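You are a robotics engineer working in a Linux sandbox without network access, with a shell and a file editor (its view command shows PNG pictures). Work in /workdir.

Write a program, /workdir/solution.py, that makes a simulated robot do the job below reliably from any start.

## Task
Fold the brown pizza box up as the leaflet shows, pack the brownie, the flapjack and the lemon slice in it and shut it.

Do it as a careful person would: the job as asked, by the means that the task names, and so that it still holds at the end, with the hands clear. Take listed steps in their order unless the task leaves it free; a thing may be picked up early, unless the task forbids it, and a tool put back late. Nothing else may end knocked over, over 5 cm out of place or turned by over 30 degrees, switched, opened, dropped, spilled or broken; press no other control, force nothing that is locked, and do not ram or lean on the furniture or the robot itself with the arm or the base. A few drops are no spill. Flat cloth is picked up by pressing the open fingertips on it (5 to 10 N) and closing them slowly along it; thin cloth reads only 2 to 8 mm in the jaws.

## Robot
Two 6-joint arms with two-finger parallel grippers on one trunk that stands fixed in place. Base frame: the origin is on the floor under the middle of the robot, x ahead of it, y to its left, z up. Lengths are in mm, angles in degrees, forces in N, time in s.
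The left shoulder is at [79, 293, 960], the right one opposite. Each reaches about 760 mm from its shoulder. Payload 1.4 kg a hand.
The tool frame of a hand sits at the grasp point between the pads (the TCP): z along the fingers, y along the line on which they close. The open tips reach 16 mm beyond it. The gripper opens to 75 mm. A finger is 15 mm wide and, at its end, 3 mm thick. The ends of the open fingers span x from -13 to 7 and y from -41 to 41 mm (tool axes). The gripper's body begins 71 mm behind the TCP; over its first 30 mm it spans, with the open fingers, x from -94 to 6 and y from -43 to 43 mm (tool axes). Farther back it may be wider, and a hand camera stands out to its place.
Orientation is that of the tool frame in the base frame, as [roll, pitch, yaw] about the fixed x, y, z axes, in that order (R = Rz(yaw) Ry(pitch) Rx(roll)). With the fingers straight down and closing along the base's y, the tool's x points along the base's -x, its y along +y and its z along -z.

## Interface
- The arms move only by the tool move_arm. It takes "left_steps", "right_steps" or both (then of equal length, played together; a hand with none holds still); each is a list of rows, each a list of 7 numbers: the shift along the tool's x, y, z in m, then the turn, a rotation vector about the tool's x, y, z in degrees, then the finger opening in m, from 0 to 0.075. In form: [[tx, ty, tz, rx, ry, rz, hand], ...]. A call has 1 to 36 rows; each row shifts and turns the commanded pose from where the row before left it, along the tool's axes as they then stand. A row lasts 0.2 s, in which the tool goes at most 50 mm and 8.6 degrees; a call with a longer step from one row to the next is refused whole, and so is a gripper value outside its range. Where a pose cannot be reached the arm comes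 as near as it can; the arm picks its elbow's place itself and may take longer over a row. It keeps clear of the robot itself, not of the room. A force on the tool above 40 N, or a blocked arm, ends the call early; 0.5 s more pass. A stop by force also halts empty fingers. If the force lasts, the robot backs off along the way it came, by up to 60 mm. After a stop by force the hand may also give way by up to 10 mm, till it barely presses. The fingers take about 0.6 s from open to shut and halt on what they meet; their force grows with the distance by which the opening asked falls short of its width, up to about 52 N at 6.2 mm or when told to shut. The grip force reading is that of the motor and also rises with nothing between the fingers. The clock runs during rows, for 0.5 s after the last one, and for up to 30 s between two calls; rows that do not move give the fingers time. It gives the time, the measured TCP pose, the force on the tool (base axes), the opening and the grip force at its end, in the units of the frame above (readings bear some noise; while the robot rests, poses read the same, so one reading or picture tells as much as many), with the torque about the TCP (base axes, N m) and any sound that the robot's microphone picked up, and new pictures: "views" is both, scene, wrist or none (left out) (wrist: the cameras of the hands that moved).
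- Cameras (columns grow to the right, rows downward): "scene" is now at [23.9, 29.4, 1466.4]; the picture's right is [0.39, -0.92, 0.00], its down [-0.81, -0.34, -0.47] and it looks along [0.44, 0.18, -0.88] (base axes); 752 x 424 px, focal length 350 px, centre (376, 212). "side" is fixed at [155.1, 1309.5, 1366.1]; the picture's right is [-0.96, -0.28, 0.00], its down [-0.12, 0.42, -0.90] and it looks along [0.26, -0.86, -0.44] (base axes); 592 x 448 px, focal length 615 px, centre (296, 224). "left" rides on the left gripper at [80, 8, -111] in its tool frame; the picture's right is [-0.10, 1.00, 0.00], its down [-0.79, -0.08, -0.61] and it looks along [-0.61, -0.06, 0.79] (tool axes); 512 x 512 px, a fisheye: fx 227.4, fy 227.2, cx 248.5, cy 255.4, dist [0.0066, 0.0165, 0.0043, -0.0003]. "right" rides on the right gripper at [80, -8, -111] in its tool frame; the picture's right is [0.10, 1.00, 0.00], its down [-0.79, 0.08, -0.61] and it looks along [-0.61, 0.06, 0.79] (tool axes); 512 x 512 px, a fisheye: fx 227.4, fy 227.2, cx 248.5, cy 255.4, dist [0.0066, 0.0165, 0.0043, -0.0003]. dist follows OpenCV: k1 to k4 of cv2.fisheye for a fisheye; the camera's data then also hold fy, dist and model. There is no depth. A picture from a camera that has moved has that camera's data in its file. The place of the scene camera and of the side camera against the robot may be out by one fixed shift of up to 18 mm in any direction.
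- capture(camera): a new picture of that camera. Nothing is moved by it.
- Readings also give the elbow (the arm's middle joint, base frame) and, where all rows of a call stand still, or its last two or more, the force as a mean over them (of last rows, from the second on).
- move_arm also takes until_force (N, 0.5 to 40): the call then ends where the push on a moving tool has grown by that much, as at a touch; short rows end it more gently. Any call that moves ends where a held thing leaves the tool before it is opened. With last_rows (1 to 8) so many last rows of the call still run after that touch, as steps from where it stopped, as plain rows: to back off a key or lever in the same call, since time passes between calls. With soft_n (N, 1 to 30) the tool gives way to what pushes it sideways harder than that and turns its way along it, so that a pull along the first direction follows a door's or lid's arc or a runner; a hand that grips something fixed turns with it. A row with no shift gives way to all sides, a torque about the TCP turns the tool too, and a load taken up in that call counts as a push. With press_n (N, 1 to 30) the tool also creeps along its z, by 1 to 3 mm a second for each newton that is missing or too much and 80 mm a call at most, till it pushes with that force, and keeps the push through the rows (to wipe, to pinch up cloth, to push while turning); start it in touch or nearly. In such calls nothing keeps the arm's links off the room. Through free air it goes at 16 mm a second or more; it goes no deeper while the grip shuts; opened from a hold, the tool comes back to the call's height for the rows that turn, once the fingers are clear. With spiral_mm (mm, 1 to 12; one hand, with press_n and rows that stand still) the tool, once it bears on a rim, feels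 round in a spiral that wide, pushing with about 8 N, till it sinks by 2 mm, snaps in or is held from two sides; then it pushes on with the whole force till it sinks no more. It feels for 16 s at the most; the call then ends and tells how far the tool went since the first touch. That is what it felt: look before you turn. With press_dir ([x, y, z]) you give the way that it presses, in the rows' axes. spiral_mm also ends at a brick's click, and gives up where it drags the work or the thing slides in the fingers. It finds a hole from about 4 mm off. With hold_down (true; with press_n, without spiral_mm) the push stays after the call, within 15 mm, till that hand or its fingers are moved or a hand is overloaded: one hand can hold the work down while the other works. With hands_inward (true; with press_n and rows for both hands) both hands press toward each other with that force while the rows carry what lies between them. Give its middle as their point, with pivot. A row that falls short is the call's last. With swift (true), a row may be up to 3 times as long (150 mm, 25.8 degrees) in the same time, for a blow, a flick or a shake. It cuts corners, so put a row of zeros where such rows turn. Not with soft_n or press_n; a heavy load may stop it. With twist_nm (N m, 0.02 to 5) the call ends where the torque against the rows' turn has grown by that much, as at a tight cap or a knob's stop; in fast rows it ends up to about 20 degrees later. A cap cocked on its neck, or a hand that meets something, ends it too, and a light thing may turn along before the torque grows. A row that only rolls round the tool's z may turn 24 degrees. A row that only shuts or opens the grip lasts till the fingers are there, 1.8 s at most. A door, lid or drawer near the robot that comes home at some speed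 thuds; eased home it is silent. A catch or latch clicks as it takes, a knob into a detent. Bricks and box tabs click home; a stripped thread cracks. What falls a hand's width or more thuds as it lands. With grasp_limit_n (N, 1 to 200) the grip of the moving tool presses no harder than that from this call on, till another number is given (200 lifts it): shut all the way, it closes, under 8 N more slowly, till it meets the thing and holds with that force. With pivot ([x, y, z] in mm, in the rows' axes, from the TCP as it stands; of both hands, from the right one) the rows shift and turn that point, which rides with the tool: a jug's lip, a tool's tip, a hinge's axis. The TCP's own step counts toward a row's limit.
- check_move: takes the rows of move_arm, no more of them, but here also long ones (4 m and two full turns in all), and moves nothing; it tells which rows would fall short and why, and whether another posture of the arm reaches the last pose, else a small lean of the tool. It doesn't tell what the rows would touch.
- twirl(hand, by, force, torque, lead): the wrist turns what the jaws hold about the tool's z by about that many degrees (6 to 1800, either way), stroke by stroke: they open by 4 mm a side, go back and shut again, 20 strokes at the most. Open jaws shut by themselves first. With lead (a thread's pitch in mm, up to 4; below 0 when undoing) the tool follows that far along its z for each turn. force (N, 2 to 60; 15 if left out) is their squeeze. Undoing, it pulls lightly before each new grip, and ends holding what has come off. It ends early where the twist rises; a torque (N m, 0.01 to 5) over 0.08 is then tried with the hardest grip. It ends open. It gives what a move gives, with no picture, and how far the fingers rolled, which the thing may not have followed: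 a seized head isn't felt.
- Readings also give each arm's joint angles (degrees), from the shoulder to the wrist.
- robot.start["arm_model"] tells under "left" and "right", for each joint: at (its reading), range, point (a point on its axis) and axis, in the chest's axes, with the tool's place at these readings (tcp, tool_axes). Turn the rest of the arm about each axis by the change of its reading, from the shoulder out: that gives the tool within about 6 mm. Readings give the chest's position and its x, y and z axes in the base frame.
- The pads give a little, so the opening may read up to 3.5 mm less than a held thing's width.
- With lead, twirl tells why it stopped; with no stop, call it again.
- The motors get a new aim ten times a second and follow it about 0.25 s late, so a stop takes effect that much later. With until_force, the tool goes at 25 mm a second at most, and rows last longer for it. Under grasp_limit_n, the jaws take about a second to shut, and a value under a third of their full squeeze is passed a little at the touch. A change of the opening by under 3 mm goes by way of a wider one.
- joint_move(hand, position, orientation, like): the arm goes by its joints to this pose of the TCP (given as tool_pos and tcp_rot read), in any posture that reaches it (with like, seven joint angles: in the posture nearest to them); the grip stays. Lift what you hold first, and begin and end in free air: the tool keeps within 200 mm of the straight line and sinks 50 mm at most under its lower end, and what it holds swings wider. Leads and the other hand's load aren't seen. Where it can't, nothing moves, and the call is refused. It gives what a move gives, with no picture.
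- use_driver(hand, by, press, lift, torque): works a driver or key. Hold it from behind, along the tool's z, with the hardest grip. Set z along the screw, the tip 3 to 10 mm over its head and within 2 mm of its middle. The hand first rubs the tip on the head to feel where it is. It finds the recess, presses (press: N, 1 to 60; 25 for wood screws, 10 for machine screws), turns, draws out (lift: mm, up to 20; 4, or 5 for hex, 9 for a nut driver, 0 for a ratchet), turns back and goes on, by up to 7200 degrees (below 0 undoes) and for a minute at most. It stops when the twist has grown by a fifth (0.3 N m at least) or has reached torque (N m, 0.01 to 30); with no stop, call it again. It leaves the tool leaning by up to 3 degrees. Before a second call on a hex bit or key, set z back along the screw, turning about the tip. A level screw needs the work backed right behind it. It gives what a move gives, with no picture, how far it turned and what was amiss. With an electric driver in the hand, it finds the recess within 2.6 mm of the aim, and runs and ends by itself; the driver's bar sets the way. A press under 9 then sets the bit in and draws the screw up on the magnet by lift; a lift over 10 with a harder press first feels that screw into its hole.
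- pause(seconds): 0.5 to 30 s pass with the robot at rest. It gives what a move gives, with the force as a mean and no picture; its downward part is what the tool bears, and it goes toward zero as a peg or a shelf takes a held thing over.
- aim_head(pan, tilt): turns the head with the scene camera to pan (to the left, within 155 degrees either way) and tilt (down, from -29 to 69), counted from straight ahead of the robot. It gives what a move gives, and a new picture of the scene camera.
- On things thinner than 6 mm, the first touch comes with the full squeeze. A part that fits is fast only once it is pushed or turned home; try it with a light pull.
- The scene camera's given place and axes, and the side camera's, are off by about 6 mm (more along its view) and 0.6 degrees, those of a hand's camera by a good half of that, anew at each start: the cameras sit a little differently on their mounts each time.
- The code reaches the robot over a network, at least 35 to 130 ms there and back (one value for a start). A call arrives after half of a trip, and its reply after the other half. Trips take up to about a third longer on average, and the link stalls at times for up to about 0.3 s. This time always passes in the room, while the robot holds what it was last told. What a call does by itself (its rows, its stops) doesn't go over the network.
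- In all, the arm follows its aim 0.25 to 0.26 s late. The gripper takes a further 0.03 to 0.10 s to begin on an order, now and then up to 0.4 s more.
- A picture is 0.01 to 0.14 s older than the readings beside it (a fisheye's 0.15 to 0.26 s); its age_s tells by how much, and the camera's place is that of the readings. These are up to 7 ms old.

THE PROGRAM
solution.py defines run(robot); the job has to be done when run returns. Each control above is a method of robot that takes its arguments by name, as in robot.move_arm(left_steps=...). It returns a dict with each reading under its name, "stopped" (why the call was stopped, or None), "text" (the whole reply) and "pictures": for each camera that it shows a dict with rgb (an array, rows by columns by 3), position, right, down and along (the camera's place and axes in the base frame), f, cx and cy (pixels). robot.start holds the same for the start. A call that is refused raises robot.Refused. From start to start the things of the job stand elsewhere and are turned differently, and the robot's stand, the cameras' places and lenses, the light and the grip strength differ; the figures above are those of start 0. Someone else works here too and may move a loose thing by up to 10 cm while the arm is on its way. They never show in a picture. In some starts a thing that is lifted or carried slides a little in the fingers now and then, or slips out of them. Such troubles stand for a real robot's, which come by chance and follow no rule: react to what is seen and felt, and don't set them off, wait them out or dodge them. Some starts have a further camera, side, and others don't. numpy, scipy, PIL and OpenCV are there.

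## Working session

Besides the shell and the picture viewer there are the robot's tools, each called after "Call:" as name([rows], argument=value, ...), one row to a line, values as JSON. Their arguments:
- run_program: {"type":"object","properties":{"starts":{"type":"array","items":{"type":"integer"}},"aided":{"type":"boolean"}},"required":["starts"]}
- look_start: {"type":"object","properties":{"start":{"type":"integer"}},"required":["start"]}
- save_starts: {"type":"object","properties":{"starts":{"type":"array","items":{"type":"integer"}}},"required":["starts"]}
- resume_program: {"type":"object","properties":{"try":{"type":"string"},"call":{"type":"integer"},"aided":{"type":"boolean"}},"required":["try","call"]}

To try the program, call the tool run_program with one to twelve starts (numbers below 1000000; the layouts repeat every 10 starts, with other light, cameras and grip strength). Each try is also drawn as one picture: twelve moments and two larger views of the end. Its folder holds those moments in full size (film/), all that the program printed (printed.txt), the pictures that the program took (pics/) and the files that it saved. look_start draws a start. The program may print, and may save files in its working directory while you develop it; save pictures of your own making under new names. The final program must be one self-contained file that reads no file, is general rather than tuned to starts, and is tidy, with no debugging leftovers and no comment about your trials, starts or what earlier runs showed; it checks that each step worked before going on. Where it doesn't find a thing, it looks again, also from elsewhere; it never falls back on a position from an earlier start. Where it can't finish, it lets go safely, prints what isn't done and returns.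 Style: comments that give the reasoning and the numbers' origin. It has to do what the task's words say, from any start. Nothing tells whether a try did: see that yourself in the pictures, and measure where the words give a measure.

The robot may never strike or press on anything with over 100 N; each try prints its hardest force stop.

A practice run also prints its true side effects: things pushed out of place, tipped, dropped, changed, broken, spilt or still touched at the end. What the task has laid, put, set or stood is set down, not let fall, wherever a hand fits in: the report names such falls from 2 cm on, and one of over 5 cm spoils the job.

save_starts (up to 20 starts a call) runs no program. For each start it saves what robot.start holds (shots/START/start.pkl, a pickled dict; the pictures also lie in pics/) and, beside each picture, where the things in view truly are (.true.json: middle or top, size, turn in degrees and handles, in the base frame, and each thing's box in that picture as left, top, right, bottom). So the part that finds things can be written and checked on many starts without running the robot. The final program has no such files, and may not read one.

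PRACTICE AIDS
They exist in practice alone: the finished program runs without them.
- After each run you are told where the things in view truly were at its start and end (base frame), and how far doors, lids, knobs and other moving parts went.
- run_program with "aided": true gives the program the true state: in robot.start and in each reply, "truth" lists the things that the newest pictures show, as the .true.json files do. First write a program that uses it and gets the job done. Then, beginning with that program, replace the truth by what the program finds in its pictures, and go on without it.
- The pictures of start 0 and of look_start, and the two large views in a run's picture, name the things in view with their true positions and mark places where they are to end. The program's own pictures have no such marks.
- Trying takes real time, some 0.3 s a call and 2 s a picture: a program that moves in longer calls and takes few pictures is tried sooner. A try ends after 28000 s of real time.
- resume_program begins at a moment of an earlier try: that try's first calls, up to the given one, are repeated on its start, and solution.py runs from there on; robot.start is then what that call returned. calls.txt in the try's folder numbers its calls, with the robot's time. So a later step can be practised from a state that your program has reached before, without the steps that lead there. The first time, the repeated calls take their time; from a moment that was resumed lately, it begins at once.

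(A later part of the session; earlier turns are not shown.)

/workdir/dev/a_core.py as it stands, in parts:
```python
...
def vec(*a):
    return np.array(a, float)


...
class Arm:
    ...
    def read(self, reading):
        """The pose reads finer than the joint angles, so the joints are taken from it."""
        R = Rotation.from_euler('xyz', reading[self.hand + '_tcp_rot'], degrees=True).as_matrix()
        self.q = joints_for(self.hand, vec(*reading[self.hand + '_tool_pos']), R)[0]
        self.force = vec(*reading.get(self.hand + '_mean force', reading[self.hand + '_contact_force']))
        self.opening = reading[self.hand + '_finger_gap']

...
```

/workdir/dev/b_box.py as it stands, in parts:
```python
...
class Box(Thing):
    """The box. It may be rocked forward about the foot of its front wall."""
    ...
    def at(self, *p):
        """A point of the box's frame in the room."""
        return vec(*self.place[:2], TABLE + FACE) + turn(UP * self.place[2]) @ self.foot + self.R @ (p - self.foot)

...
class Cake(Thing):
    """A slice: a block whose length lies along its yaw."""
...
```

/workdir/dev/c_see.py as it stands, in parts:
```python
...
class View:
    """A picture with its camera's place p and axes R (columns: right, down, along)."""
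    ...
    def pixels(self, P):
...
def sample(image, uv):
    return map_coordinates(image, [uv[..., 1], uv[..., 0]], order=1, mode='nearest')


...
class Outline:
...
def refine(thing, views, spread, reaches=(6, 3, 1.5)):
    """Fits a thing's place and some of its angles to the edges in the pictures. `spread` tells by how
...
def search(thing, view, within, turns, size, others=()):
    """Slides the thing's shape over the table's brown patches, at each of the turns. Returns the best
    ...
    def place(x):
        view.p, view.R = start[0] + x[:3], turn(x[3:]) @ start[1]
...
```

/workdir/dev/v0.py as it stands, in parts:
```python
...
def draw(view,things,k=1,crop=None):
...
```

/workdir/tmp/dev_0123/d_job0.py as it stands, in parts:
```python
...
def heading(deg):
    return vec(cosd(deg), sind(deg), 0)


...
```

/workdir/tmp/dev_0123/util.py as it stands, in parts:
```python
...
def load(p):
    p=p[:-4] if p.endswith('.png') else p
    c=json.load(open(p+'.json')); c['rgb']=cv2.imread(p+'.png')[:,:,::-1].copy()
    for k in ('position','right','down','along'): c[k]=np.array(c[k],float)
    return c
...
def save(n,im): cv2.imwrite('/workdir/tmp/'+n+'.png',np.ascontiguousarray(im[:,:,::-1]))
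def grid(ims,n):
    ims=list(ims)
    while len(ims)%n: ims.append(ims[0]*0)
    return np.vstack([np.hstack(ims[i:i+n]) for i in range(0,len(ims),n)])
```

```bash
cd /workdir/dev; cat g_lid.py h_cake.py z_dev.py e3.py e2.py; cat v0.py v1.py; cat dry; cat ../lg; cat vw
```

```text
def moved(box, place=None, rock=None, **angles):
    """The same box at another place, or with some creases at other angles."""
    other = Box(*(box.place if place is None else place), box.rock if rock is None else rock)
    other.angles = {**box.angles, **angles}
    return other


def panel_point(box, name, x, y, z=0.0):
    """A point of the flat blank in the room, and its panel's axes."""
    R, t = panel_poses(box.angles)[name]
    return box.at(*(R @ vec(x, y, z) + t)), box.R @ R


class Lidder(Folder):
    grip = (-10, -18)

    def wall_way(self, box, z=0.0, **more):
        """The right hand's pose on the rolled wall."""
        along, pitch = self.grip
        return Way(box.at(along, -93.2, 18.5 + z), box.R @ frame(-UP, (-1, 0, 0)) @ turn((0, pitch, 0)), **more)

    def take_wall(self, along=-10, pitch=-18):
        box, self.grip = self.box, (along, pitch)
        self.move(right=[self.wall_way(box, z=80, gap=45, free=True), self.wall_way(box, z=48)])
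        self.settle('right', within=2)
        self.move(right=self.wall_way(box, speed=15))
        self.settle('right', within=1.5)
        self.move(right=self.wall_way(box, gap=0), rest=4)
        fingers(self, 'right', 'wall')

    def carry(self, *place, rock=0.0):
        box = self.box
        n = int(max(np.hypot(*(place - box.place)[:2]) / 15, abs(place[2] - box.place[2]) / 4, abs(rock - box.rock) / 2)) + 1
        self.move(right=[self.wall_way(moved(box, box.place + (place - box.place) * t, box.rock + (rock - box.rock) * t))
                         for t in np.linspace(0, 1, n + 1)[1:]])
        box.place, box.rock = vec(*place), rock

    def high_way(self, hand, x, y):
        p = vec(x, y, 1030)
        return Way(p, hand_axes(hand, p, 32), free=True)

    def raise_lid(self):
        box = self.box

        def way(back, lid, off=0.0, **more):
            edge, P = panel_point(moved(box, back=back, lid=lid), 'flap', 0, 378.8, -FACE)
            tilt = np.clip(back + lid - 85, -45, -5)
            R = fold_axes(box, 'back', tilt, -1, -20)
            down = turn(box.R[:, 0] * tilt) @ -UP
            return Way(edge + 25 * (down if back + lid < 80 else -P[:, 1]) + (off + 6) * np.cross(box.R[:, 0], down), R, 0, **more)
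        first = way(6, 0)
        out = box.R[:, 1]
        self.move(left=[Way(first.p + 50 * out + 80 * UP, first.R, 0, free=True), Way(first.p + 50 * out, first.R)],
                  right=self.wall_way(moved(box, rock=7), speed=5))
        self.move(left=way(6, 0, speed=15))
        self.move(left=[way(t, t / 6) for t in range(10, 31, 5)], right=self.wall_way(box, speed=5))
        self.move(left=[way(t, t / 6) for t in range(35, 91, 5)] + [way(90, t) for t in (20, 25)])
        where(self, 'left'); show(self, '', 'left')
        self.call('pause', seconds=10)
        last = way(35, 8, 15)
        self.move(left=[way(t, t / 5) for t in range(80, 39, -10)] + [last, Way(last.p + 70 * UP, last.R)])
        show(self, 'set', 'scene')

    def fold_wing(self, name, come, beta=22, until=153):
        box, first = self.box, 0

        def way(t, out=0.0, gap=None, twist=0.0, **more):
            C, A, O, _ = crease(box, name, 55)
            along = panel_point(box, 'lid', 0, 0)[1][:, 1]
            d = turn(A * t) @ O
            R = frame(-along * cosd(beta) - d * sind(beta), -d)
            return Way(C + 33 * d - out * R[:, 2], R, gap, twist=twist * A, **more)
        self.move(left=[way(t, 48, 60, free=t == come[0]) for t in come])
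        self.settle('left', within=2)
        self.move(left=way(first))
        self.move(left=way(first, gap=0), rest=4)
        fingers(self, 'left', 'pinched')
        self.move(left=[way(t, twist=0.25) for t in np.linspace(first, until, 17)[1:]])
        fingers(self, 'left', 'over'); show(self, '', 'left')
        self.call('pause', seconds=8)
        self.move(left=[way(t) for t in np.linspace(until, 90, 8)[1:]])
        self.move(left=way(90, gap=35), rest=3)
        self.move(left=way(90, 48))
        show(self, 'set', 'left')

    def fold_flap(self, until=130):
        box = self.box

        def way(t, out=0.0, gap=None, twist=0.0, **more):
            C, A, O, _ = crease(moved(box, back=box.angles['back'] - np.interp(t, (50, 110), (0, 10))), 'flap', -20)
            d = turn(A * t) @ O
            return Way(C + (16 + out) * d, frame(-d, -A) @ turn((0, -30, 0)), gap, twist=twist * A, **more)
        self.move(left=[way(10, 60, 60, free=True), way(10, 45)])
        self.settle('left', within=2)
        self.move(left=way(10))
        self.move(left=way(10, gap=0), rest=4)
        fingers(self, 'left', 'pinched'); show(self, '', 'left')
        self.move(left=[way(t, twist=0.25) for t in np.linspace(10, until, 15)[1:]])
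        fingers(self, 'left', 'over'); show(self, '', 'left')
        self.call('pause', seconds=8)
        self.move(left=[way(t) for t in np.linspace(until, 70, 8)[1:]])
        self.move(left=way(70, gap=40), rest=3)
        self.move(left=way(70, 50))
        show(self, 'set', 'left')

    def behind_lid(self, back, lid, off=0.0, force=0.0, **more):
        """The left fingers on the lid's outer face."""
        box = self.box
        p, P = panel_point(moved(box, back=back, lid=lid), 'lid', 0, 149.5 + np.interp(back + lid, (95, 125), (158, 95)),
                           -FACE - np.interp(back + lid, (50, 85), (9, 2)) - off)
        tilt = np.interp(back + lid, (40, 90, 160), (-45, -38, -45))
        return Way(p, fold_axes(box, 'back', tilt, -1, -15), 0, push=force * P[:, 2], **more)

    def stop_way(self, tilt, z, gap, off=0.0):
        box = self.box
        R = fold_axes(box, 'back', tilt, -1, self.grip[1])
        return Way(box.at(self.grip[0], -98 - off, z) + gap / 2 * turn(box.R[:, 0] * tilt) @ box.R[:, 1], R, gap)

    def lower_lid(self):
        box, behind, stop = self.box, self.behind_lid, self.stop_way
        rest = box.angles['back'], box.angles['lid']
        first = behind(*rest, 25)
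        self.move(left=[Way(first.p + 35 * box.R[:, 1] + 45 * UP, first.R, 0, free=True), first])
        self.move(left=[behind(t, rest[1] + (t - rest[0]) / 6, force=min((t - rest[0]) / 10, 1.7)) for t in np.linspace(rest[0], 90, 10)])
        where(self, 'left', 'up'); show(self, '', 'left')
        # The right hand turns out of the lid's way about its outer finger, which stays as a stop.
        self.move(right=[stop(0, 19, 30), stop(5, 42, 36), stop(25, 44, 36), stop(48, 44, 36)])
        self.move(left=[behind(90, t, force=2.0) for t in np.arange(25, 56, 6)])
        where(self, 'left', 'half'); show(self, '', 'right'); mark(self, 'N')

    def tuck(self):
        box, stop = self.box, self.stop_way
        X, Y = box.R[:, 0], box.R[:, 1]
        right = self.arms['right']

        def astride(lid, flap, **more):
            """The right fingers astride the lid's front edge: one on the lid, one on the flap."""
            now = moved(box, back=90, lid=lid, flap=flap)
            upper = panel_point(now, 'lid', 0, 333 - 30, -FACE - 1)[0]
            lower = panel_point(now, 'flap', 0, 333 + 34, -FACE - 1)[0]
            return Way((upper + lower) / 2, frame(-np.cross(X, upper - lower), -X) @ turn((0, -22, 0)),
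                       np.linalg.norm(upper - lower), **more)
        self.move(right=[stop(48, 48, 36, 20), stop(45, 70, 50, 70)])
        self.move(left=self.behind_lid(90, 60, force=2.2))
        flap = box.angles['flap']
        w = astride(63, flap)
        self.move(right=[Way(w.p - 45 * w.R[:, 2] - 40 * Y, w.R, w.gap), Way(w.p - 30 * w.R[:, 2], w.R)])
        self.settle('right', within=2)
        self.move(right=astride(63, flap, speed=8, push=-1.2 * UP))
        fingers(self, 'right', 'astride'); show(self, '', 'right')
        p, R = self.arms['left'].aim
        fence, F = box.at(0, 96.6 + FACE + 7, 25), fold_axes(box, 'back', -5, -1, -10)
        self.move(left=[Way(p + 30 * UP, R), Way(fence + 30 * Y + 70 * UP, F), Way(fence + 20 * Y, F), Way(fence, F, speed=6, push=-Y)])
        where(self, 'left', 'fence'); show(self, '', 'right'); mark(self, 'O')
        fence, push, brace = self.arms['left'].pose()[0], -1.2 * UP, -Y
        steps = [(63, t) for t in np.linspace(flap, 118, 7)[1:]] + [(63, 118), (67, 118), (71, 116), (75, 113), (78, 110), (80, 108)]
        for k, (lid, t) in enumerate(steps):
            push = push + (2.2 * Y if k < 3 else 0)
            self.move(right=astride(lid, t, push=push, speed=6), left=Way(fence, F, push=brace - (push @ Y) * Y))
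            LOG('   ', lid, round(t), 'push', push @ box.R, 'miss', self.miss('right') @ box.R, 'L', self.miss('left') @ box.R); show(self, '', 'right')
            push = push - 0.7 * right.force_for(self.miss('right'))
            push = push * min(1, 13 / np.linalg.norm(push))
            brace = brace - 0.5 * self.arms['left'].force_for(self.miss('left'))
        fingers(self, 'right', 'in'); mark(self, 'P')
        # The lower finger steps back; the upper one pushes the lid home.
        w = astride(81, 108)
        tip = w.p + w.gap / 2 * w.R[:, 1] * np.sign(w.R[:, 1] @ Y)
        R = fold_axes(box, 'back', 15, -1, -20)
        off = 28 * R[:, 1] * np.sign(R[:, 1] @ Y)
        self.move(right=Way(tip - off, R, 56, push=-3 * UP, speed=6), left=Way(fence, F, push=-2 * Y))
        fingers(self, 'right', 'free'); show(self, '', 'right')
        tip[2] = TABLE + 56
        self.move(right=[Way(tip - off, R, push=-4 * UP, speed=6), Way(tip - off, R, push=-10 * UP)])
        fingers(self, 'right', 'home'); show(self, '', 'right'); mark(self, 'Q')
        self.call('pause', seconds=10)
        self.move(left=[Way(fence + 15 * Y, F), Way(fence + 25 * Y + 100 * UP, F)])
        self.move(right=[Way(tip - off, R), Way(tip - off + 100 * UP, R, speed=10)])
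        show(self, 'left alone', 'right')
        self.call('pause', seconds=20)
        show(self, 'later', 'right')


CAKE = vec(100, 40, 21)
SHOULDER = vec(60, -300, 0)
LEAN = 10          # more, and the fingers' sloping backs would meet the far wall inside the box


def cake_axes(yaw, lean=LEAN):
    """Jaws across a cake whose length lies along `yaw`; the camera is at the end that `yaw` points from."""
    return frame(-UP, -heading(yaw)) @ turn((0, -lean, 0))


class Packer(Lidder):
    def grasp_yaw(self, x, y, yaw):
        """Of the two ways round to take a cake, the one that leaves the arm more room, and that room."""
        arm = self.arms['right']
        room, best = max((min(arm.solve(vec(x, y, TABLE + z), cake_axes(a))[1] for z in (5, 80)), a) for a in (yaw, yaw + 180))
        return best, room

    def draw_in(self, x, y, to):
        """Presses lightly on a cake that is too far to lift, and draws it nearer."""
        points = [vec(x, y, TABLE + CAKE[2]) + t * vec(to[0] - x, to[1] - y, 0) for t in np.linspace(0, 1, 9)]
        lean = self.least_lean('right', [points[0] + 40 * UP], 90)
        axes = [hand_axes('right', p, lean, 0, 90) for p in points]
        points = [p + lowest(R) * UP for p, R in zip(points, axes)]
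        self.move(right=[Way(points[0] + 40 * UP, axes[0], 0, free=True), Way(points[0] + 10 * UP, axes[0], speed=20)])
        self.settle('right', within=2)
        self.move(right=[Way(points[0], axes[0], speed=4), Way(points[0], axes[0], push=-3 * UP)])
        where(self, 'right', 'on cake')
        self.move(right=[Way(p, R, push=3 * (0.5 * unit(p - o) - UP), speed=15) for p, o, R in zip(points[1:], points, axes[1:])])
        where(self, 'right', 'drawn')
        self.move(right=[Way(points[-1], axes[-1]), Way(points[-1] + 70 * UP, axes[-1])])

    def lift_cake(self, x, y, yaw):
        R, p = cake_axes(self.grasp_yaw(x, y, yaw)[0]), vec(x, y, TABLE + 6)
        self.move(right=[Way(p + 80 * UP, R, 66, free=True), Way(p + 28 * UP, R)])
        self.settle('right', within=2)
        self.move(right=Way(p, R, speed=10))
        self.settle('right', within=1.5)
        self.squeeze('right', 12)
        fingers(self, 'right', 'cake')
        self.move(right=Way(p + 80 * UP, R, speed=20), carrying=True)
        fingers(self, 'right', 'lifted')

    def squeeze(self, hand, force):
        arm = self.arms[hand]
        self.play({hand: [(arm.told, 0.0)]}, rest=6, grasp_limit_n=force)

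    def lay_cake(self, slot):
        box = self.box
        R = cake_axes(box.place[2])
        p = box.at(-22, np.clip(slot, -36, 36), FACE + 6)
        self.move(right=Way(p + 77 * UP, R, speed=30, free=True), carrying=True)
        self.settle('right', within=2)
        self.move(right=[Way(p + 6 * UP, R, speed=12), Way(p, R, speed=3), Way(p, R, push=-1.5 * UP)], carrying=True)
        fingers(self, 'right', 'laid')
        self.play({'right': [(self.arms['right'].told, 48.0)]}, rest=3, grasp_limit_n=200)
        ways = [Way(p + 30 * UP, R, speed=12)]
        if slot:
            out = np.sign(slot) * box.R[:, 1]
            ways += [Way(p + 30 * UP - 34 * out, R, 0), Way(p - 34 * out + 2 * UP, R, speed=12), Way(p + (abs(slot) - 36 - 25) * out + 2 * UP, R, speed=5),
                     Way(p - 20 * out + 2 * UP, R), Way(p - 20 * out + 30 * UP, R)]
        self.move(right=ways + [Way(ways[-1].p + 50 * UP, R)])


import pickle, base64, copy, traceback, time
np.set_printoptions(precision=1, suppress=True, linewidth=220)
_log = None
def LOG(*a):
    global _log
    if _log is None: _log = open('log.txt', 'w')
    print(*[round(float(x), 1) if isinstance(x, (float, np.floating)) else x for x in a], file=_log, flush=True)
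TRUE_NAMES = {'left side': 'side-', 'right side': 'side+', 'left front ear': 'front ear-', 'right front ear': 'front ear+',
              'left back ear': 'back ear-', 'right back ear': 'back ear+', 'front wall': 'front', 'wall top': 'top',
              'inner wall': 'inner', 'back wall': 'back', 'lid': 'lid', 'lid flap': 'flap', 'left lid wing': 'wing-', 'right lid wing': 'wing+'}
class Counted:
    def __init__(s, robot, n):
        s._r, s.n, s.start, s.Refused, s.truth, s.fresh, s.truths = robot, n, robot.start, robot.Refused, {}, set(), {}
        s.take(robot.start)
    def take(s, r):
        if r.get('truth'):
            s.fresh = set()
            for t in r['truth']:
                n = t['name'].replace('brown pizza box', '').strip() or 'box'
                n = TRUE_NAMES.get(n, n); s.truth[n] = t; s.fresh.add(n)
    def __getattr__(s, k):
        f = getattr(s._r, k)
        def g(**a):
            r = f(**a); s.n += 1; s.take(r)
            ex = [l for l in r['text'].split('\n') if not l.startswith(('left_', 'right_', 'time_s', 'chest', 'head', 'left joints', 'right joints'))]
            ex = [l for l in ex if not l.startswith('stops so far')]
            if ex and k == 'move_arm': LOG('   #', s.n, ex)
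            return r
        return g
def show(j, tag='', cam=None):
    """logs the truth"""
    r = j.robot
    if cam: j.call('capture', camera=cam)
    b = r.truth.get('box')
    LOG('T', r.n, tag, b and (b['centre'], b['yaw'], b['tilt']), {n: round(t['now']) for n, t in r.truth.items() if 'now' in t and n in r.fresh and abs(t['now']) > .5})
def where(j, h, tag=''):
    a = j.arms[h]
    LOG(' ', j.robot.n, tag, h[0], 'at', j.box.local(a.pose()[0]), 'miss', j.miss(h) @ j.box.R, 'off', (links(h, a.told)[2] - links(h, a.q)[2]).round(), 'F', a.force @ j.box.R, 'gap', a.opening)
def mark(j, name):
    d = {k: v for k, v in j.__dict__.items() if k not in ('robot', 'last')}
    def plain(v):
        if isinstance(v, (Arm, Box)): return ('OBJ', type(v).__name__, plain(v.__dict__))
        if isinstance(v, dict): return {k: plain(x) for k, x in v.items()}
        return v
    pickle.dump((j.robot.n, plain(d), j.robot.truth), open('mark_%s.pkl' % name.replace(' ', '_'), 'wb'))
    LOG('== MARK', name, 'call', j.robot.n, 't', j.last['time_s'])
def make(cls, robot):
    if RESUME is None: return cls(Counted(robot, 0))
    n, d, truth = pickle.loads(base64.b64decode(RESUME))
    def obj(v):
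        if isinstance(v, tuple) and len(v) == 3 and isinstance(v[0], str) and v[0] == 'OBJ':
            o = object.__new__(globals()[v[1]]); o.__dict__.update(obj(v[2])); return o
        if isinstance(v, dict): return {k: obj(x) for k, x in v.items()}
        return v
    j = object.__new__(cls); j.__dict__.update(obj(d)); j.robot = Counted(robot, n); j.last = robot.start
    for a in j.arms.values(): a.push = np.r_[a.push, 0, 0, 0][:6]
    if 'longer' not in d:
        j.longer = 1
        for a in j.arms.values(): a.fingers[2] += 2
        j.refresh()
    j.robot.truth = {**truth, **j.robot.truth}
    return j
def true_box(j):
    """aided: box pose and angles from the truth"""
    r = j.robot; t = r.truth.get('box')
    if t and 'box' in r.fresh: j.box.place = vec(t['centre'][0], t['centre'][1], t['yaw']) + getattr(j, 'gauge', (-5.3, 6.6, .65))
    for n, t in r.truth.items():
        if n in j.box.angles and n in r.fresh: j.box.angles[n] = t['now']
def true_back(j):
    r = j.robot; true_box(j)
    if 'back' not in r.fresh and 'lid' in r.fresh:
        c = vec(*r.truth['lid']['centre']) + (-5.3, 6.6, 0)
        j.box.angles['back'] = min(np.arange(0, 100, .5), key=lambda t: np.linalg.norm(panel_point(moved(j.box, back=t), 'lid', 0, 241.2)[0] - c))
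    LOG('  back', j.box.angles['back'], 'lid', j.box.angles['lid'], j.box.place)
def fingers(j, h, tag):
    a = j.arms[h]; p, R = a.pose(); b = j.box; o = R[:, 1] * a.opening / 2
    LOG('  ', j.robot.n, tag, 'grip', j.last[h + '_grasp_force'], 'gap', a.opening, 'tips', b.local(p - o), b.local(p + o), 'z', R[:, 2] @ b.R * 100, 'F', a.force @ b.R, 'lag', a.told - a.q)
def upd(j):
    b = j.box; show(j, '', 'scene'); keep = b.place.copy(); true_back(j); b.place = keep
def cake(j, n):
    j.call('capture', camera='right'); t = j.robot.truth[n]; LOG(n, n in j.robot.fresh, t['centre'], t['yaw'], t['tilt'])
    return t['centre'][0] - 5.3, t['centre'][1] + 6.6, t['yaw'] + .65
def run(robot):
    j = make(Packer, robot); b = j.box
    j.move(left=j.high_way('left', 350, 330)); j.park('left'); j.carry(420, 15, 22)
    j.move(right=j.wall_way(b, gap=40), rest=3); j.move(right=j.wall_way(b, z=70))
    for n, slot in (('flapjack', 58), ('brownie', -58), ('lemon slice', 0)):
        c = cake(j, n)
        if j.grasp_yaw(*c)[1] < 12:
            j.draw_in(c[0], c[1], (480, -190)); c = cake(j, n)
            if c[0] > 560: c = (480, -190, c[2])
        j.lift_cake(*c); j.lay_cake(slot); cake(j, n)
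    show(j, '', 'scene'); true_box(j); mark(j, 'M1')
    j.take_wall(); j.carry(420, 90, 5); mark(j, 'M2')
    j.shut()
def run(robot):
    j = make(Packer, robot); b = j.box
    j.tuck()
exec(''.join(open('/workdir/dev/'+f).read() for f in ['a_core.py','b_box.py','c_see.py','d_job0.py']))
import json,glob,pickle,time,sys
from util import load,save,grid
np.set_printoptions(precision=1, suppress=True, linewidth=220)
def draw(view,things,k=1,crop=None):
    im=(255*(view.rgb/np.percentile(view.rgb,99)).clip(0,1)**.8).astype(np.uint8); im[view.robot>.5]//=2; im[view.robot>.5,2]+=60
    im=cv2.resize(im,None,fx=k,fy=k,interpolation=cv2.INTER_CUBIC)
    for t in things:
        L=Outline(t,view); f,h,s=L.steps(1.5)
        for uv,hh,ss in zip(L.uv,h,s): cv2.circle(im,tuple(((uv+.5)*k-.5).round().astype(int).tolist()),1,(0,255,0) if hh>.1 else (255,0,0) if ss else (0,0,255),-1)
    if 'dist' in view.lens: im=im[::-1,::-1]
    return np.ascontiguousarray(im if crop is None else im[crop[1]*k:crop[3]*k,crop[0]*k:crop[2]*k])
exec(open('v0.py').read())
ims=[]
for s in range(20):
    v=View(load(f'/workdir/shots/{s}/pics/000_scene')); T={t['name']:t for t in json.load(open(f'/workdir/shots/{s}/pics/000_scene.true.json'))}
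    t0=time.time(); b,sc=search(Box(480,150,0),v,vec(200,300),np.arange(-180,180,5),420)
    b2=refine(b,[v],{'place':(20,20,10)},(4,2,1.5)); h,n=agreement(b2,[v]); t=T.get('brown pizza box')
    cakes=[]; o=[]
    for i in range(4):
        c,cs=search(Cake(520,-150,0),v,vec(280,300),np.arange(0,180,10),80,[b2]+cakes); c=refine(c,[v],{'place':(20,20,10)},(4,2,1.5)); cakes.append(c)
        d=min((np.hypot(*(c.place[:2]-T[n]['centre'][:2])),(c.place[2]-T[n]['yaw']+90)%180-90) for n in T if 'box' not in n); o.append('%.2f %.0f %.0f'%(cs,*d))
    print(s,'%.2f'%sc,b2.place-(*t['centre'][:2],t['yaw']) if t else b2.place,round(h),n,'|',' | '.join(o),'%.1fs'%(time.time()-t0))
    if s<6: ims.append(draw(v,[b2]+cakes))
save('a',grid(ims,2))
#!/usr/bin/env python3
# runs solution.py against a robot that is always where it was aimed
import sys,os,pickle; sys.path.insert(0,'/workdir'); os.chdir('/workdir/tmp')
import solution as S, numpy as np
st=pickle.load(open('/workdir/shots/4/start.pkl','rb'))
class Rb:
    start=st; Refused=Exception
rooms={}; low={}
def call(self,name,**a):
    self.robot.n+=1
    for h,arm in self.arms.items():
        arm.q=arm.aim_q+S.PLAY*arm.way; arm.opening=arm.gap
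    return {**st,'stopped':None}
def call2(self,name,**a):
    r=call(self,name,**a); return r
S.Body.call=call2
o=S.Arm.order
def order(self,p,R,push):
    r=self.solve(p,R)[1]
    if r<13:
        import traceback; k=(self.hand,)+tuple(f'{f.name}:{f.lineno}' for f in traceback.extract_stack() if f.name not in('<module>','move','orders','order','<dictcomp>'))[-3:]
        if r<low.get(k,(99,))[0]: low[k]=(round(r),p.round(),self.solve(p,R)[0].round())
    rooms[self.hand]=min(rooms.get(self.hand,99),r); q=o(self,p,R,push)
    rooms[self.hand+'lag']=max(rooms.get(self.hand+'lag',0),abs(q-self.aim_q).max()); return q
S.Arm.order=order
G=dict(S.__dict__); src=open('/workdir/dev/plan.py').read(); exec(src[src.index('def hull'):src.index('def fold_axes')]+src[src.index('def plate'):src.index('def path_balls')],G)
import traceback
def here(): return tuple(f'{f.name}:{f.lineno}' for f in traceback.extract_stack() if f.name not in('<module>','move','orders','order','<dictcomp>','play','here'))[-2:]
op=S.Body.play
def play(self,orders,*a,**k):
    for i in range(max(len(o) for o in orders.values())):
        B={}
        for h,arm in self.arms.items():
            q,g=orders[h][min(i,len(orders[h])-1)] if h in orders else (arm.told,arm.gap)
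            _,_,p,R=S.links(h,q); B[h]=G['balls'](h,p+R@S.TIP,R,g)[0]
        for tag,v,lim in (('apart',G['apart'](B['left'],B['right']),45),('plate',min(G['plate'](b[:27]) for b in B.values()),38)):
            kk=(tag,)+here()
            if v<lim and v<low.get(kk,(99,))[0]: low[kk]=(round(v),'row',i)
    return op(self,orders,*a,**k)
S.Body.play=play
try: S.run(Rb())
finally:
    for k,v in low.items(): print(*k,*v)
print('dry ok')
#!/bin/bash
# lg [width] [all]
f=$(ls -d /workdir/runs/* | tail -1)/log.txt
sed "s/  */ /g; s/\[ /[/g; s/ \]/]/g; s/'//g; s/\.0\b//g; s/back ear/be/g; s/front ear/fe/g; s/: / /g" $f | if [ -z "$2" ]; then sed -E 's/(side.|fe.|be.) (8[4-9]|9[0-2])(, )?//g; s/front (89|90|91)(, )?//; s/top 7[6-9](, )?//; s/inner (10[1-4]|9[89])(, )?//; s/top 8[01](, )?//; s/wing. 89(, )?//g'; else cat; fi | cut -c1-${1:-200}
#!/usr/bin/env python3
# vw RUN [-c x0,y0,x1,y1] [-k scale] [-n cols] names|all|cam : sheet of a run's pictures
import sys,glob,os,cv2,numpy as np
a=sys.argv[1:]; run=sorted(glob.glob('/workdir/runs/*'))[-1] if a[0]=='.' else sorted(glob.glob(f'/workdir/runs/{a[0]}*'))[-1]; a=a[1:]
crop=None;k=1;n=3
while a and a[0][0]=='-':
    if a[0]=='-c': crop=list(map(int,a[1].split(',')))
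    if a[0]=='-k': k=float(a[1])
    if a[0]=='-n': n=int(a[1])
    a=a[2:]
fs=[]
for x in a: fs+=sorted(glob.glob(f'{run}/film/*.png')) if x=='film' else sorted(glob.glob(f'{run}/pics/{int(x):03d}_*.png')) if x.isdigit() else [f for f in sorted(glob.glob(f'{run}/pics/*{x}*.png')) if '/000_' not in f]
ims=[]
for f in fs:
    im=cv2.imread(f)
    if 'left' in f or 'right' in f: im=im[::-1,::-1]
    if crop: im=im[crop[1]:crop[3],crop[0]:crop[2]]
    im=cv2.resize(np.ascontiguousarray(im),None,fx=k,fy=k,interpolation=cv2.INTER_CUBIC if k>1 else cv2.INTER_AREA)
    im=(255*(im/max(np.percentile(im,99),1)).clip(0,1)**.8).astype(np.uint8)
    cv2.putText(im,os.path.basename(f)[:-4],(3,14),0,.5,(0,255,255),1); ims.append(im)
H=max(i.shape[0] for i in ims);W=max(i.shape[1] for i in ims)
ims=[np.pad(i,((0,H-i.shape[0]),(0,W-i.shape[1]),(0,0))) for i in ims]; n=min(n,len(ims))
while len(ims)%n: ims.append(ims[0]*0)
cv2.imwrite('/workdir/tmp/a.png',np.vstack([np.hstack(ims[i:i+n]) for i in range(0,len(ims),n)])); print(run,[os.path.basename(f)[:-4] for f in fs])
```

```bash
cd /workdir/dev; cat util.py; python3 - <<'E'
import json
d=json.load(open('/workdir/shots/4/pics/000_scene.true.json'))
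print(d.keys())
for t in d['things']: print({k:v for k,v in t.items()})
E
sed -i "s/json.load(open(f'\/workdir\/shots\/{s}\/pics\/000_scene.true.json'))}/json.load(open(f'\/workdir\/shots\/{s}\/pics\/000_scene.true.json'))['things']}/" v1.py; python3 v1.py; nproc
```

```text
import json, numpy as np, cv2, pickle, glob
np.set_printoptions(precision=2,suppress=True,linewidth=200)
def load(p):
    p=p[:-4] if p.endswith('.png') else p
    c=json.load(open(p+'.json')); c['rgb']=cv2.imread(p+'.png')[:,:,::-1].copy()
    for k in ('position','right','down','along'): c[k]=np.array(c[k],float)
    return c
def proj(c,P):
    P=np.asarray(P,float); d=P-c['position']
    x,y,z=d@c['right'],d@c['down'],d@c['along']
    if 'dist' in c:
        r=np.hypot(x,y)+1e-9; t=np.arctan2(r,z); k=c['dist']; t2=t*t
        s=t*(1+t2*(k[0]+t2*(k[1]+t2*(k[2]+t2*k[3]))))/r
        return np.stack([c['cx']+c['f']*x*s,c['cy']+c['fy']*y*s],-1)
    return np.stack([c['cx']+c['f']*x/z,c['cy']+c['f']*y/z],-1)
def ray(c,u,v):
    x=(u-c['cx'])/c['f']; y=(v-c['cy'])/c.get('fy',c['f'])
    if 'dist' in c:
        rd=np.hypot(x,y)+1e-9; t=rd;k=c['dist']
        for _ in range(20): t2=t*t; t=rd/(1+t2*(k[0]+t2*(k[1]+t2*(k[2]+t2*k[3]))))
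        d=np.sin(t)*(x*c['right']+y*c['down'])/rd+np.cos(t)*c['along']
    else: d=x*c['right']+y*c['down']+c['along']
    return d/np.linalg.norm(d)
def onz(c,u,v,z):
    d=ray(c,u,v); return c['position']+d*(z-c['position'][2])/d[2]
def plane(c,o,ex,ey,nx,ny):
    i,j=np.meshgrid(np.arange(nx),np.arange(ny))
    uv=proj(c,np.asarray(o)+i[...,None]*np.asarray(ex)+j[...,None]*np.asarray(ey)).astype(np.float32)
    return cv2.remap(c['rgb'],uv[...,0],uv[...,1],cv2.INTER_CUBIC)
def save(n,im): cv2.imwrite('/workdir/tmp/'+n+'.png',np.ascontiguousarray(im[:,:,::-1]))
def grid(ims,n):
    ims=list(ims)
    while len(ims)%n: ims.append(ims[0]*0)
    return np.vstack([np.hstack(ims[i:i+n]) for i in range(0,len(ims),n)])
dict_keys(['time_s', 'things'])
{'name': 'brown pizza box', 'centre': [389.0, 133.0, 741.0], 'size': [183.0, 193.0, 3.0], 'yaw': -11.0, 'tilt': 0, 'foot_top_z': [740.0, 743.0], 'box': [248, 197, 335, 265]}
{'name': 'brownie', 'centre': [327.0, -165.0, 750.0], 'size': [100.0, 40.0, 21.0], 'yaw': 137.0, 'tilt': 0, 'foot_top_z': [740.0, 761.0], 'box': [399, 209, 433, 251]}
{'name': 'brown pizza box inside', 'top': [389.0, 135.0, 743.0], 'size': [156.0, 156.0], 'yaw': -11.0}
{'name': 'flapjack', 'centre': [475.0, -177.0, 750.0], 'size': [100.0, 40.0, 21.0], 'yaw': 128.0, 'tilt': 0, 'foot_top_z': [740.0, 761.0], 'box': [389, 162, 424, 197]}
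{'name': 'lemon slice', 'centre': [594.0, -144.0, 750.0], 'size': [100.0, 40.0, 21.0], 'yaw': 126.0, 'tilt': 0, 'foot_top_z': [740.0, 761.0], 'box': [369, 132, 402, 163]}
{'name': 'brown pizza box left side', 'centre': [273.0, 156.0, 741.0], 'moves': 'turns', 'axis': [0.19, 0.98, 0.0], 'pivot': [299.0, 150.0, 741.0], 'now': 0.0, 'shut_open': [90.0, 0.0], 'box': [244, 265, 329, 287]}
{'name': 'brown pizza box back wall', 'centre': [412.0, 254.0, 741.0], 'moves': 'turns', 'axis': [0.98, -0.19, 0.0], 'pivot': [407.0, 228.0, 741.0], 'now': -0.0, 'shut_open': [90.0, 0.0], 'box': [225, 198, 261, 265]}
{'name': 'brown pizza box left back ear', 'centre': [296.0, 276.0, 741.0], 'handles': [[311.0, 296.0, 741.0]], 'moves': 'turns', 'axis': [0.98, -0.19, 0.0], 'pivot': [290.0, 247.0, 741.0], 'now': 0.0, 'shut_open': [90.0, 0.0], 'box': [220, 266, 249, 286]}
{'name': 'brown pizza box right side', 'centre': [505.0, 110.0, 741.0], 'moves': 'turns', 'axis': [-0.19, -0.98, 0.0], 'pivot': [478.0, 115.0, 741.0], 'now': 0.0, 'shut_open': [90.0, 0.0], 'box': [262, 181, 335, 198]}
{'name': 'brown pizza box front wall', 'centre': [365.0, 12.0, 741.0], 'moves': 'turns', 'axis': [-0.98, 0.19, 0.0], 'pivot': [370.0, 38.0, 741.0], 'now': -0.0, 'shut_open': [90.0, 0.0], 'box': [330, 197, 355, 266]}
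{'name': 'brown pizza box left front ear', 'centre': [249.0, 35.0, 741.0], 'handles': [[255.0, 11.0, 741.0]], 'moves': 'turns', 'axis': [-0.98, 0.19, 0.0], 'pivot': [254.0, 64.0, 741.0], 'now': -0.0, 'shut_open': [90.0, 0.0], 'box': [327, 266, 354, 287]}
{'name': 'brown pizza box right back ear', 'centre': [528.0, 230.0, 741.0], 'handles': [[528.0, 253.0, 741.0]], 'moves': 'turns', 'axis': [0.98, -0.19, 0.0], 'pivot': [523.0, 201.0, 741.0], 'now': 0.0, 'shut_open': [90.0, 0.0], 'box': [240, 181, 263, 197]}
{'name': 'brown pizza box wall top', 'centre': [359.0, -17.0, 741.0], 'moves': 'turns', 'axis': [-0.98, 0.19, 0.0], 'pivot': [360.0, -14.0, 741.0], 'now': -0.0, 'shut_open': [90.0, 0.0], 'box': [352, 199, 357, 264]}
{'name': 'brown pizza box lid', 'centre': [435.0, 370.0, 741.0], 'moves': 'turns', 'axis': [0.98, -0.19, 0.0], 'pivot': [417.0, 280.0, 741.0], 'now': 0.0, 'shut_open': [90.0, 0.0], 'box': [148, 199, 240, 263]}
{'name': 'brown pizza box left lid wing', 'centre': [330.0, 394.0, 741.0], 'handles': [[316.0, 409.0, 741.0]], 'moves': 'turns', 'axis': [0.19, 0.98, 0.0], 'pivot': [350.0, 386.0, 741.0], 'now': 0.0, 'shut_open': [90.0, 0.0], 'box': [151, 263, 223, 282]}
{'name': 'brown pizza box inner wall', 'centre': [353.0, -46.0, 741.0], 'handles': [[350.0, -64.0, 741.0]], 'moves': 'turns', 'axis': [-0.98, 0.19, 0.0], 'pivot': [358.0, -21.0, 741.0], 'now': -0.0, 'shut_open': [90.0, 0.0], 'box': [355, 199, 378, 264]}
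0 0.62 [ 3.8 -1.8  0.2] 215 239 | 0.87 5 0 | 0.79 5 0 | 0.70 4 -1 | 0.50 301 -49 0.5s
1 0.53 [-6.8  7.6 -0.7] 221 303 | 0.89 21 -2 | 0.83 16 -0 | 0.55 14 -0 | 0.33 14 -0 0.5s
2 0.61 [ 1.3 -9.9 -0.4] 253 274 | 0.85 7 0 | 0.68 10 4 | 0.50 244 89 | 0.49 5 -1 0.5s
3 0.59 [ 9.6 11.1  0.2] 278 293 | 0.87 13 -1 | 0.73 10 -1 | 0.70 12 -0 | 0.31 13 -1 0.6s
4 0.75 [ 4.  -9.1 -0.4] 270 316 | 0.88 11 1 | 0.86 11 1 | 0.61 10 1 | 0.49 205 78 0.6s
5 0.63 [  3.9 -15.4  -0.4] 222 263 | 0.87 17 0 | 0.78 14 1 | 0.59 13 -3 | 0.35 14 1 0.6s
6 0.63 [-6.6 -1.7  0.2] 250 275 | 0.85 8 1 | 0.85 7 -0 | 0.62 9 -0 | 0.37 9 -0 0.6s
7 0.60 [ 0.9 -6.   0. ] 229 257 | 0.89 12 1 | 0.83 12 -0 | 0.56 11 0 | 0.48 317 -89 0.6s
8 0.66 [-5.6 10.  -0.3] 262 292 | 0.86 16 -1 | 0.79 15 0 | 0.61 14 0 | 0.41 264 -69 0.6s
9 0.58 [ 3.3  5.9 -0.4] 244 281 | 0.93 8 -1 | 0.83 7 -1 | 0.57 5 -0 | 0.36 267 39 0.6s
10 0.67 [ 5.3 14.4  0.5] 240 266 | 0.71 16 0 | 0.71 12 1 | 0.67 12 -0 | 0.34 262 -83 0.6s
11 0.25 [-11.4  -2.9  -0.6] 132 293 | 0.88 13 -1 | 0.84 13 -1 | 0.58 15 -0 | 0.33 120 -36 0.6s
12 0.57 [ 6.7 -0.7  0.3] 264 282 | 0.80 13 2 | 0.53 14 1 | 0.53 12 0 | 0.39 12 0 0.6s
13 0.59 [ 4.8 -3.2  0.4] 282 301 | 0.85 10 -1 | 0.72 10 -1 | 0.62 10 0 | 0.44 334 -15 0.6s
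14 0.70 [-0.1 11.9  0. ] 233 259 | 0.89 12 0 | 0.86 11 0 | 0.68 11 1 | 0.47 208 54 0.6s
15 0.65 [11.2  7.3 -0.7] 239 265 | 0.73 11 1 | 0.50 12 -0 | 0.48 9 -2 | 0.32 11 1 0.6s
16 0.47 [-0.3  1.4  0.1] 186 262 | 0.66 2 -0 | 0.51 2 0 | 0.46 2 2 | 0.33 2 -0 0.6s
17 0.59 [ 1.5 -5.1  0.1] 214 241 | 0.91 7 0 | 0.87 9 0 | 0.56 8 0 | 0.45 322 89 0.6s
18 0.70 [ 4.4  9.1 -0. ] 254 284 | 0.87 12 0 | 0.84 10 1 | 0.65 9 0 | 0.41 289 -90 0.6s
19 0.66 [-10.4   7.8  -0.1] 240 272 | 0.92 9 -0 | 0.83 5 -1 | 0.59 12 -0 | 0.36 12 -0 0.6s
2
```

View /workdir/tmp/a.png

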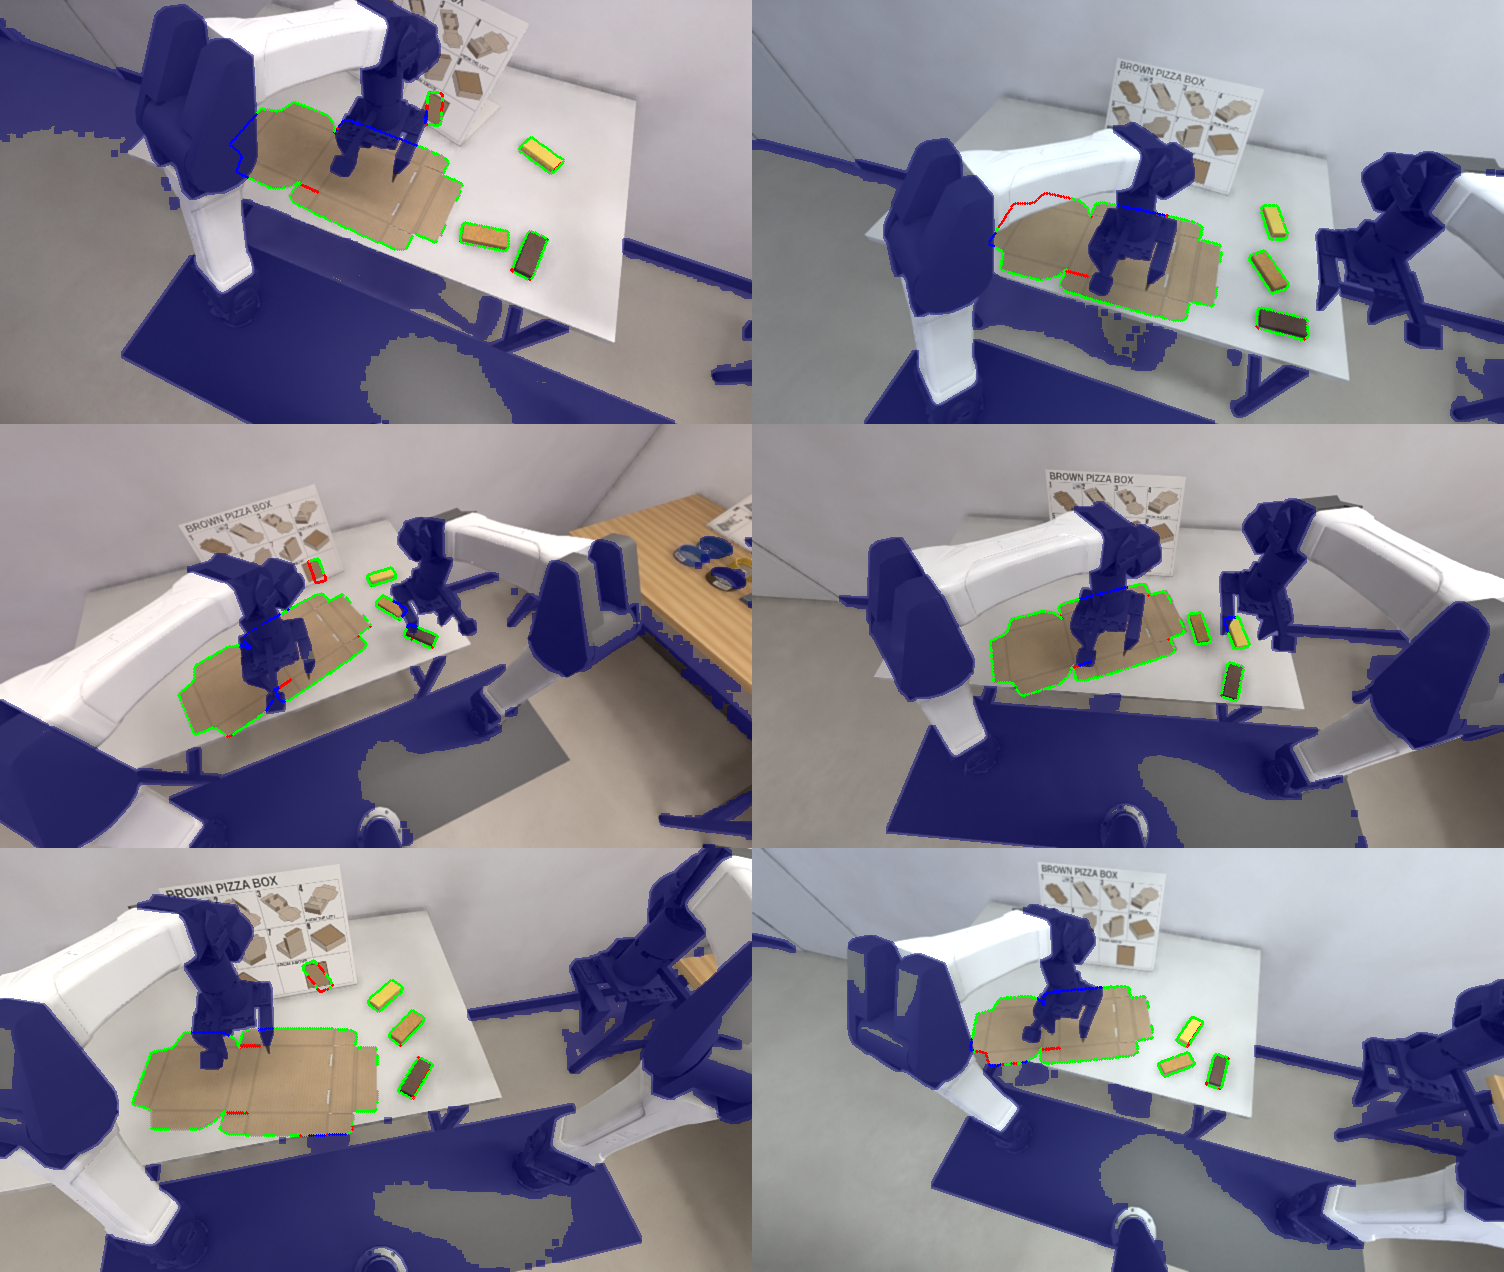

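```bash
cd /workdir/dev; cat > v2.py <<'E'
exec(open('v0.py').read())
ims=[]
for s in range(20):
    v=View(load(f'/workdir/shots/{s}/pics/000_scene')); T={t['name']:t for t in json.load(open(f'/workdir/shots/{s}/pics/000_scene.true.json'))['things']}
    b,sc=search(Box(480,150,0),v,vec(200,300),np.arange(-30,31,5),420)
    b2=refine(b,[v],{'place':(20,20,10)},(4,2,1.5))
    L=np.log(v.rgb+4); br=v.blue>np.percentile(v.blue,80); W=np.median(L[br],0)
    o=[]
    def col(P):
        uv=v.pixels(P); c=np.stack([sample(L[...,k],uv) for k in range(3)],1); c=np.median(c,0)-W; return '%5.2f %5.2f %5.2f'%(c[0],c[0]-c[2],c[0]-c[1])
    o.append(col(np.array([b2.at(x,y,0) for x in (-80,-40,0,40,80) for y in (-190,-130,-100,200)])))
    for n in ('brownie','flapjack','lemon slice'):
        if n in T:
            c=Cake(*T[n]['centre'][:2],T[n]['yaw']); c=refine(c,[v],{'place':(20,20,10)},(8,4,2,1.5))
            o.append(col(np.array([vec(*c.place[:2],761)+t*heading(c.place[2]) for t in range(-35,36,10)])))
    o.append(col(np.array([b2.at(x,-235,0) for x in (-60,-30,0,30,60)])))
    print(s,np.exp(W).round(),' | '.join(o))
    if s in (11,16,15,12): ims.append(draw(v,[b2]))
save('a',grid(ims,2))
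E
python3 v2.py
```

```text
0 [145. 139. 138.] -0.26  0.42  0.17 | -0.80  0.42  0.29 | -0.06  0.92  0.32 |  0.14  1.03  0.13 |  0.05 -0.00 -0.00
1 [166. 174. 183.] -0.30  0.42  0.16 | -1.04  0.41  0.28 | -0.18  0.93  0.33 |  0.11  1.03  0.13 | -0.03  0.01 -0.00
2 [164. 155. 151.] -0.21  0.42  0.16 | -0.80  0.43  0.29 | -0.07  0.93  0.32 |  0.19  1.03  0.14 |  0.06  0.02  0.01
3 [162. 157. 157.] -0.37  0.40  0.13 | -0.84  0.40  0.26 | -0.34  0.93  0.32 |  0.16  1.05  0.13 |  0.00  0.02 -0.01
4 [178. 173. 168.] -0.22  0.43  0.17 | -0.79  0.43  0.27 | -0.06  0.94  0.32 |  0.15  1.04  0.13 |  0.07  0.01 -0.00
5 [155. 161. 169.] -0.22  0.44  0.15 | -0.71  0.43  0.27 |  0.04  0.94  0.31 |  0.25  1.06  0.13 |  0.11  0.04 -0.00
6 [136. 129. 129.] -0.24  0.42  0.17 | -0.81  0.44  0.29 | -0.05  0.97  0.33 |  0.17  1.06  0.13 |  0.07  0.02 -0.01
7 [178. 171. 171.] -0.29  0.44  0.16 | -0.79  0.41  0.28 | -0.09  0.94  0.32 |  0.20  1.03  0.14 |  0.05  0.02 -0.00
8 [178. 177. 178.] -0.24  0.43  0.16 | -0.91  0.42  0.28 | -0.07  0.92  0.32 |  0.12  1.04  0.13 |  0.05  0.03 -0.00
9 [159. 160. 163.] -0.22  0.44  0.17 | -0.74  0.44  0.28 | -0.03  0.94  0.33 |  0.17  1.05  0.14 |  0.02  0.04  0.00
10 [133. 134. 136.] -0.32  0.44  0.17 | -0.88  0.44  0.30 | -0.24  0.94  0.33 |  0.15  1.05  0.14 | -0.07  0.03  0.01
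11 [173. 173. 182.] -0.30  0.42  0.16 | -0.99  0.40  0.27 | -0.18  0.92  0.33 |  0.14  1.00  0.13 | -0.04 -0.00 -0.00
12 [162. 162. 172.] -0.31  0.41  0.16 | -0.84  0.39  0.27 | -0.14  0.90  0.32 |  0.14  1.02  0.14 | -0.04  0.01 -0.00
13 [147. 142. 143.] -0.37  0.42  0.16 | -0.88  0.42  0.27 | -0.33  0.94  0.32 |  0.10  1.06  0.14 | -0.01  0.03  0.00
14 [156. 146. 149.] -0.24  0.42  0.16 | -0.81  0.43  0.27 | -0.08  0.95  0.32 |  0.15  1.05  0.13 |  0.07  0.01 -0.02
15 [131. 138. 153.] -0.43  0.41  0.14 | -0.87  0.40  0.27 | -0.26  0.92  0.31 |  0.09  1.02  0.13 |  0.05  0.01 -0.01
16 [149. 142. 142.] -0.33  0.44  0.16 | -0.98  0.45  0.28 | -0.50  0.56  0.26 | -1.43  0.06  0.01 | -0.04  0.04  0.00
17 [180. 176. 168.] -0.25  0.41  0.17 | -0.75  0.42  0.28 | -0.08  0.91  0.32 |  0.19  1.01  0.13 |  0.08 -0.00 -0.00
18 [160. 155. 157.] -0.27  0.42  0.16 | -0.95  0.42  0.28 | -0.05  0.91  0.32 |  0.16  1.04  0.13 |  0.06  0.01 -0.01
19 [179. 172. 169.] -0.18  0.41  0.16 | -0.75  0.40  0.27 | -0.06  0.90  0.32 |  0.16  1.01  0.14 |  0.04  0.01  0.00
```

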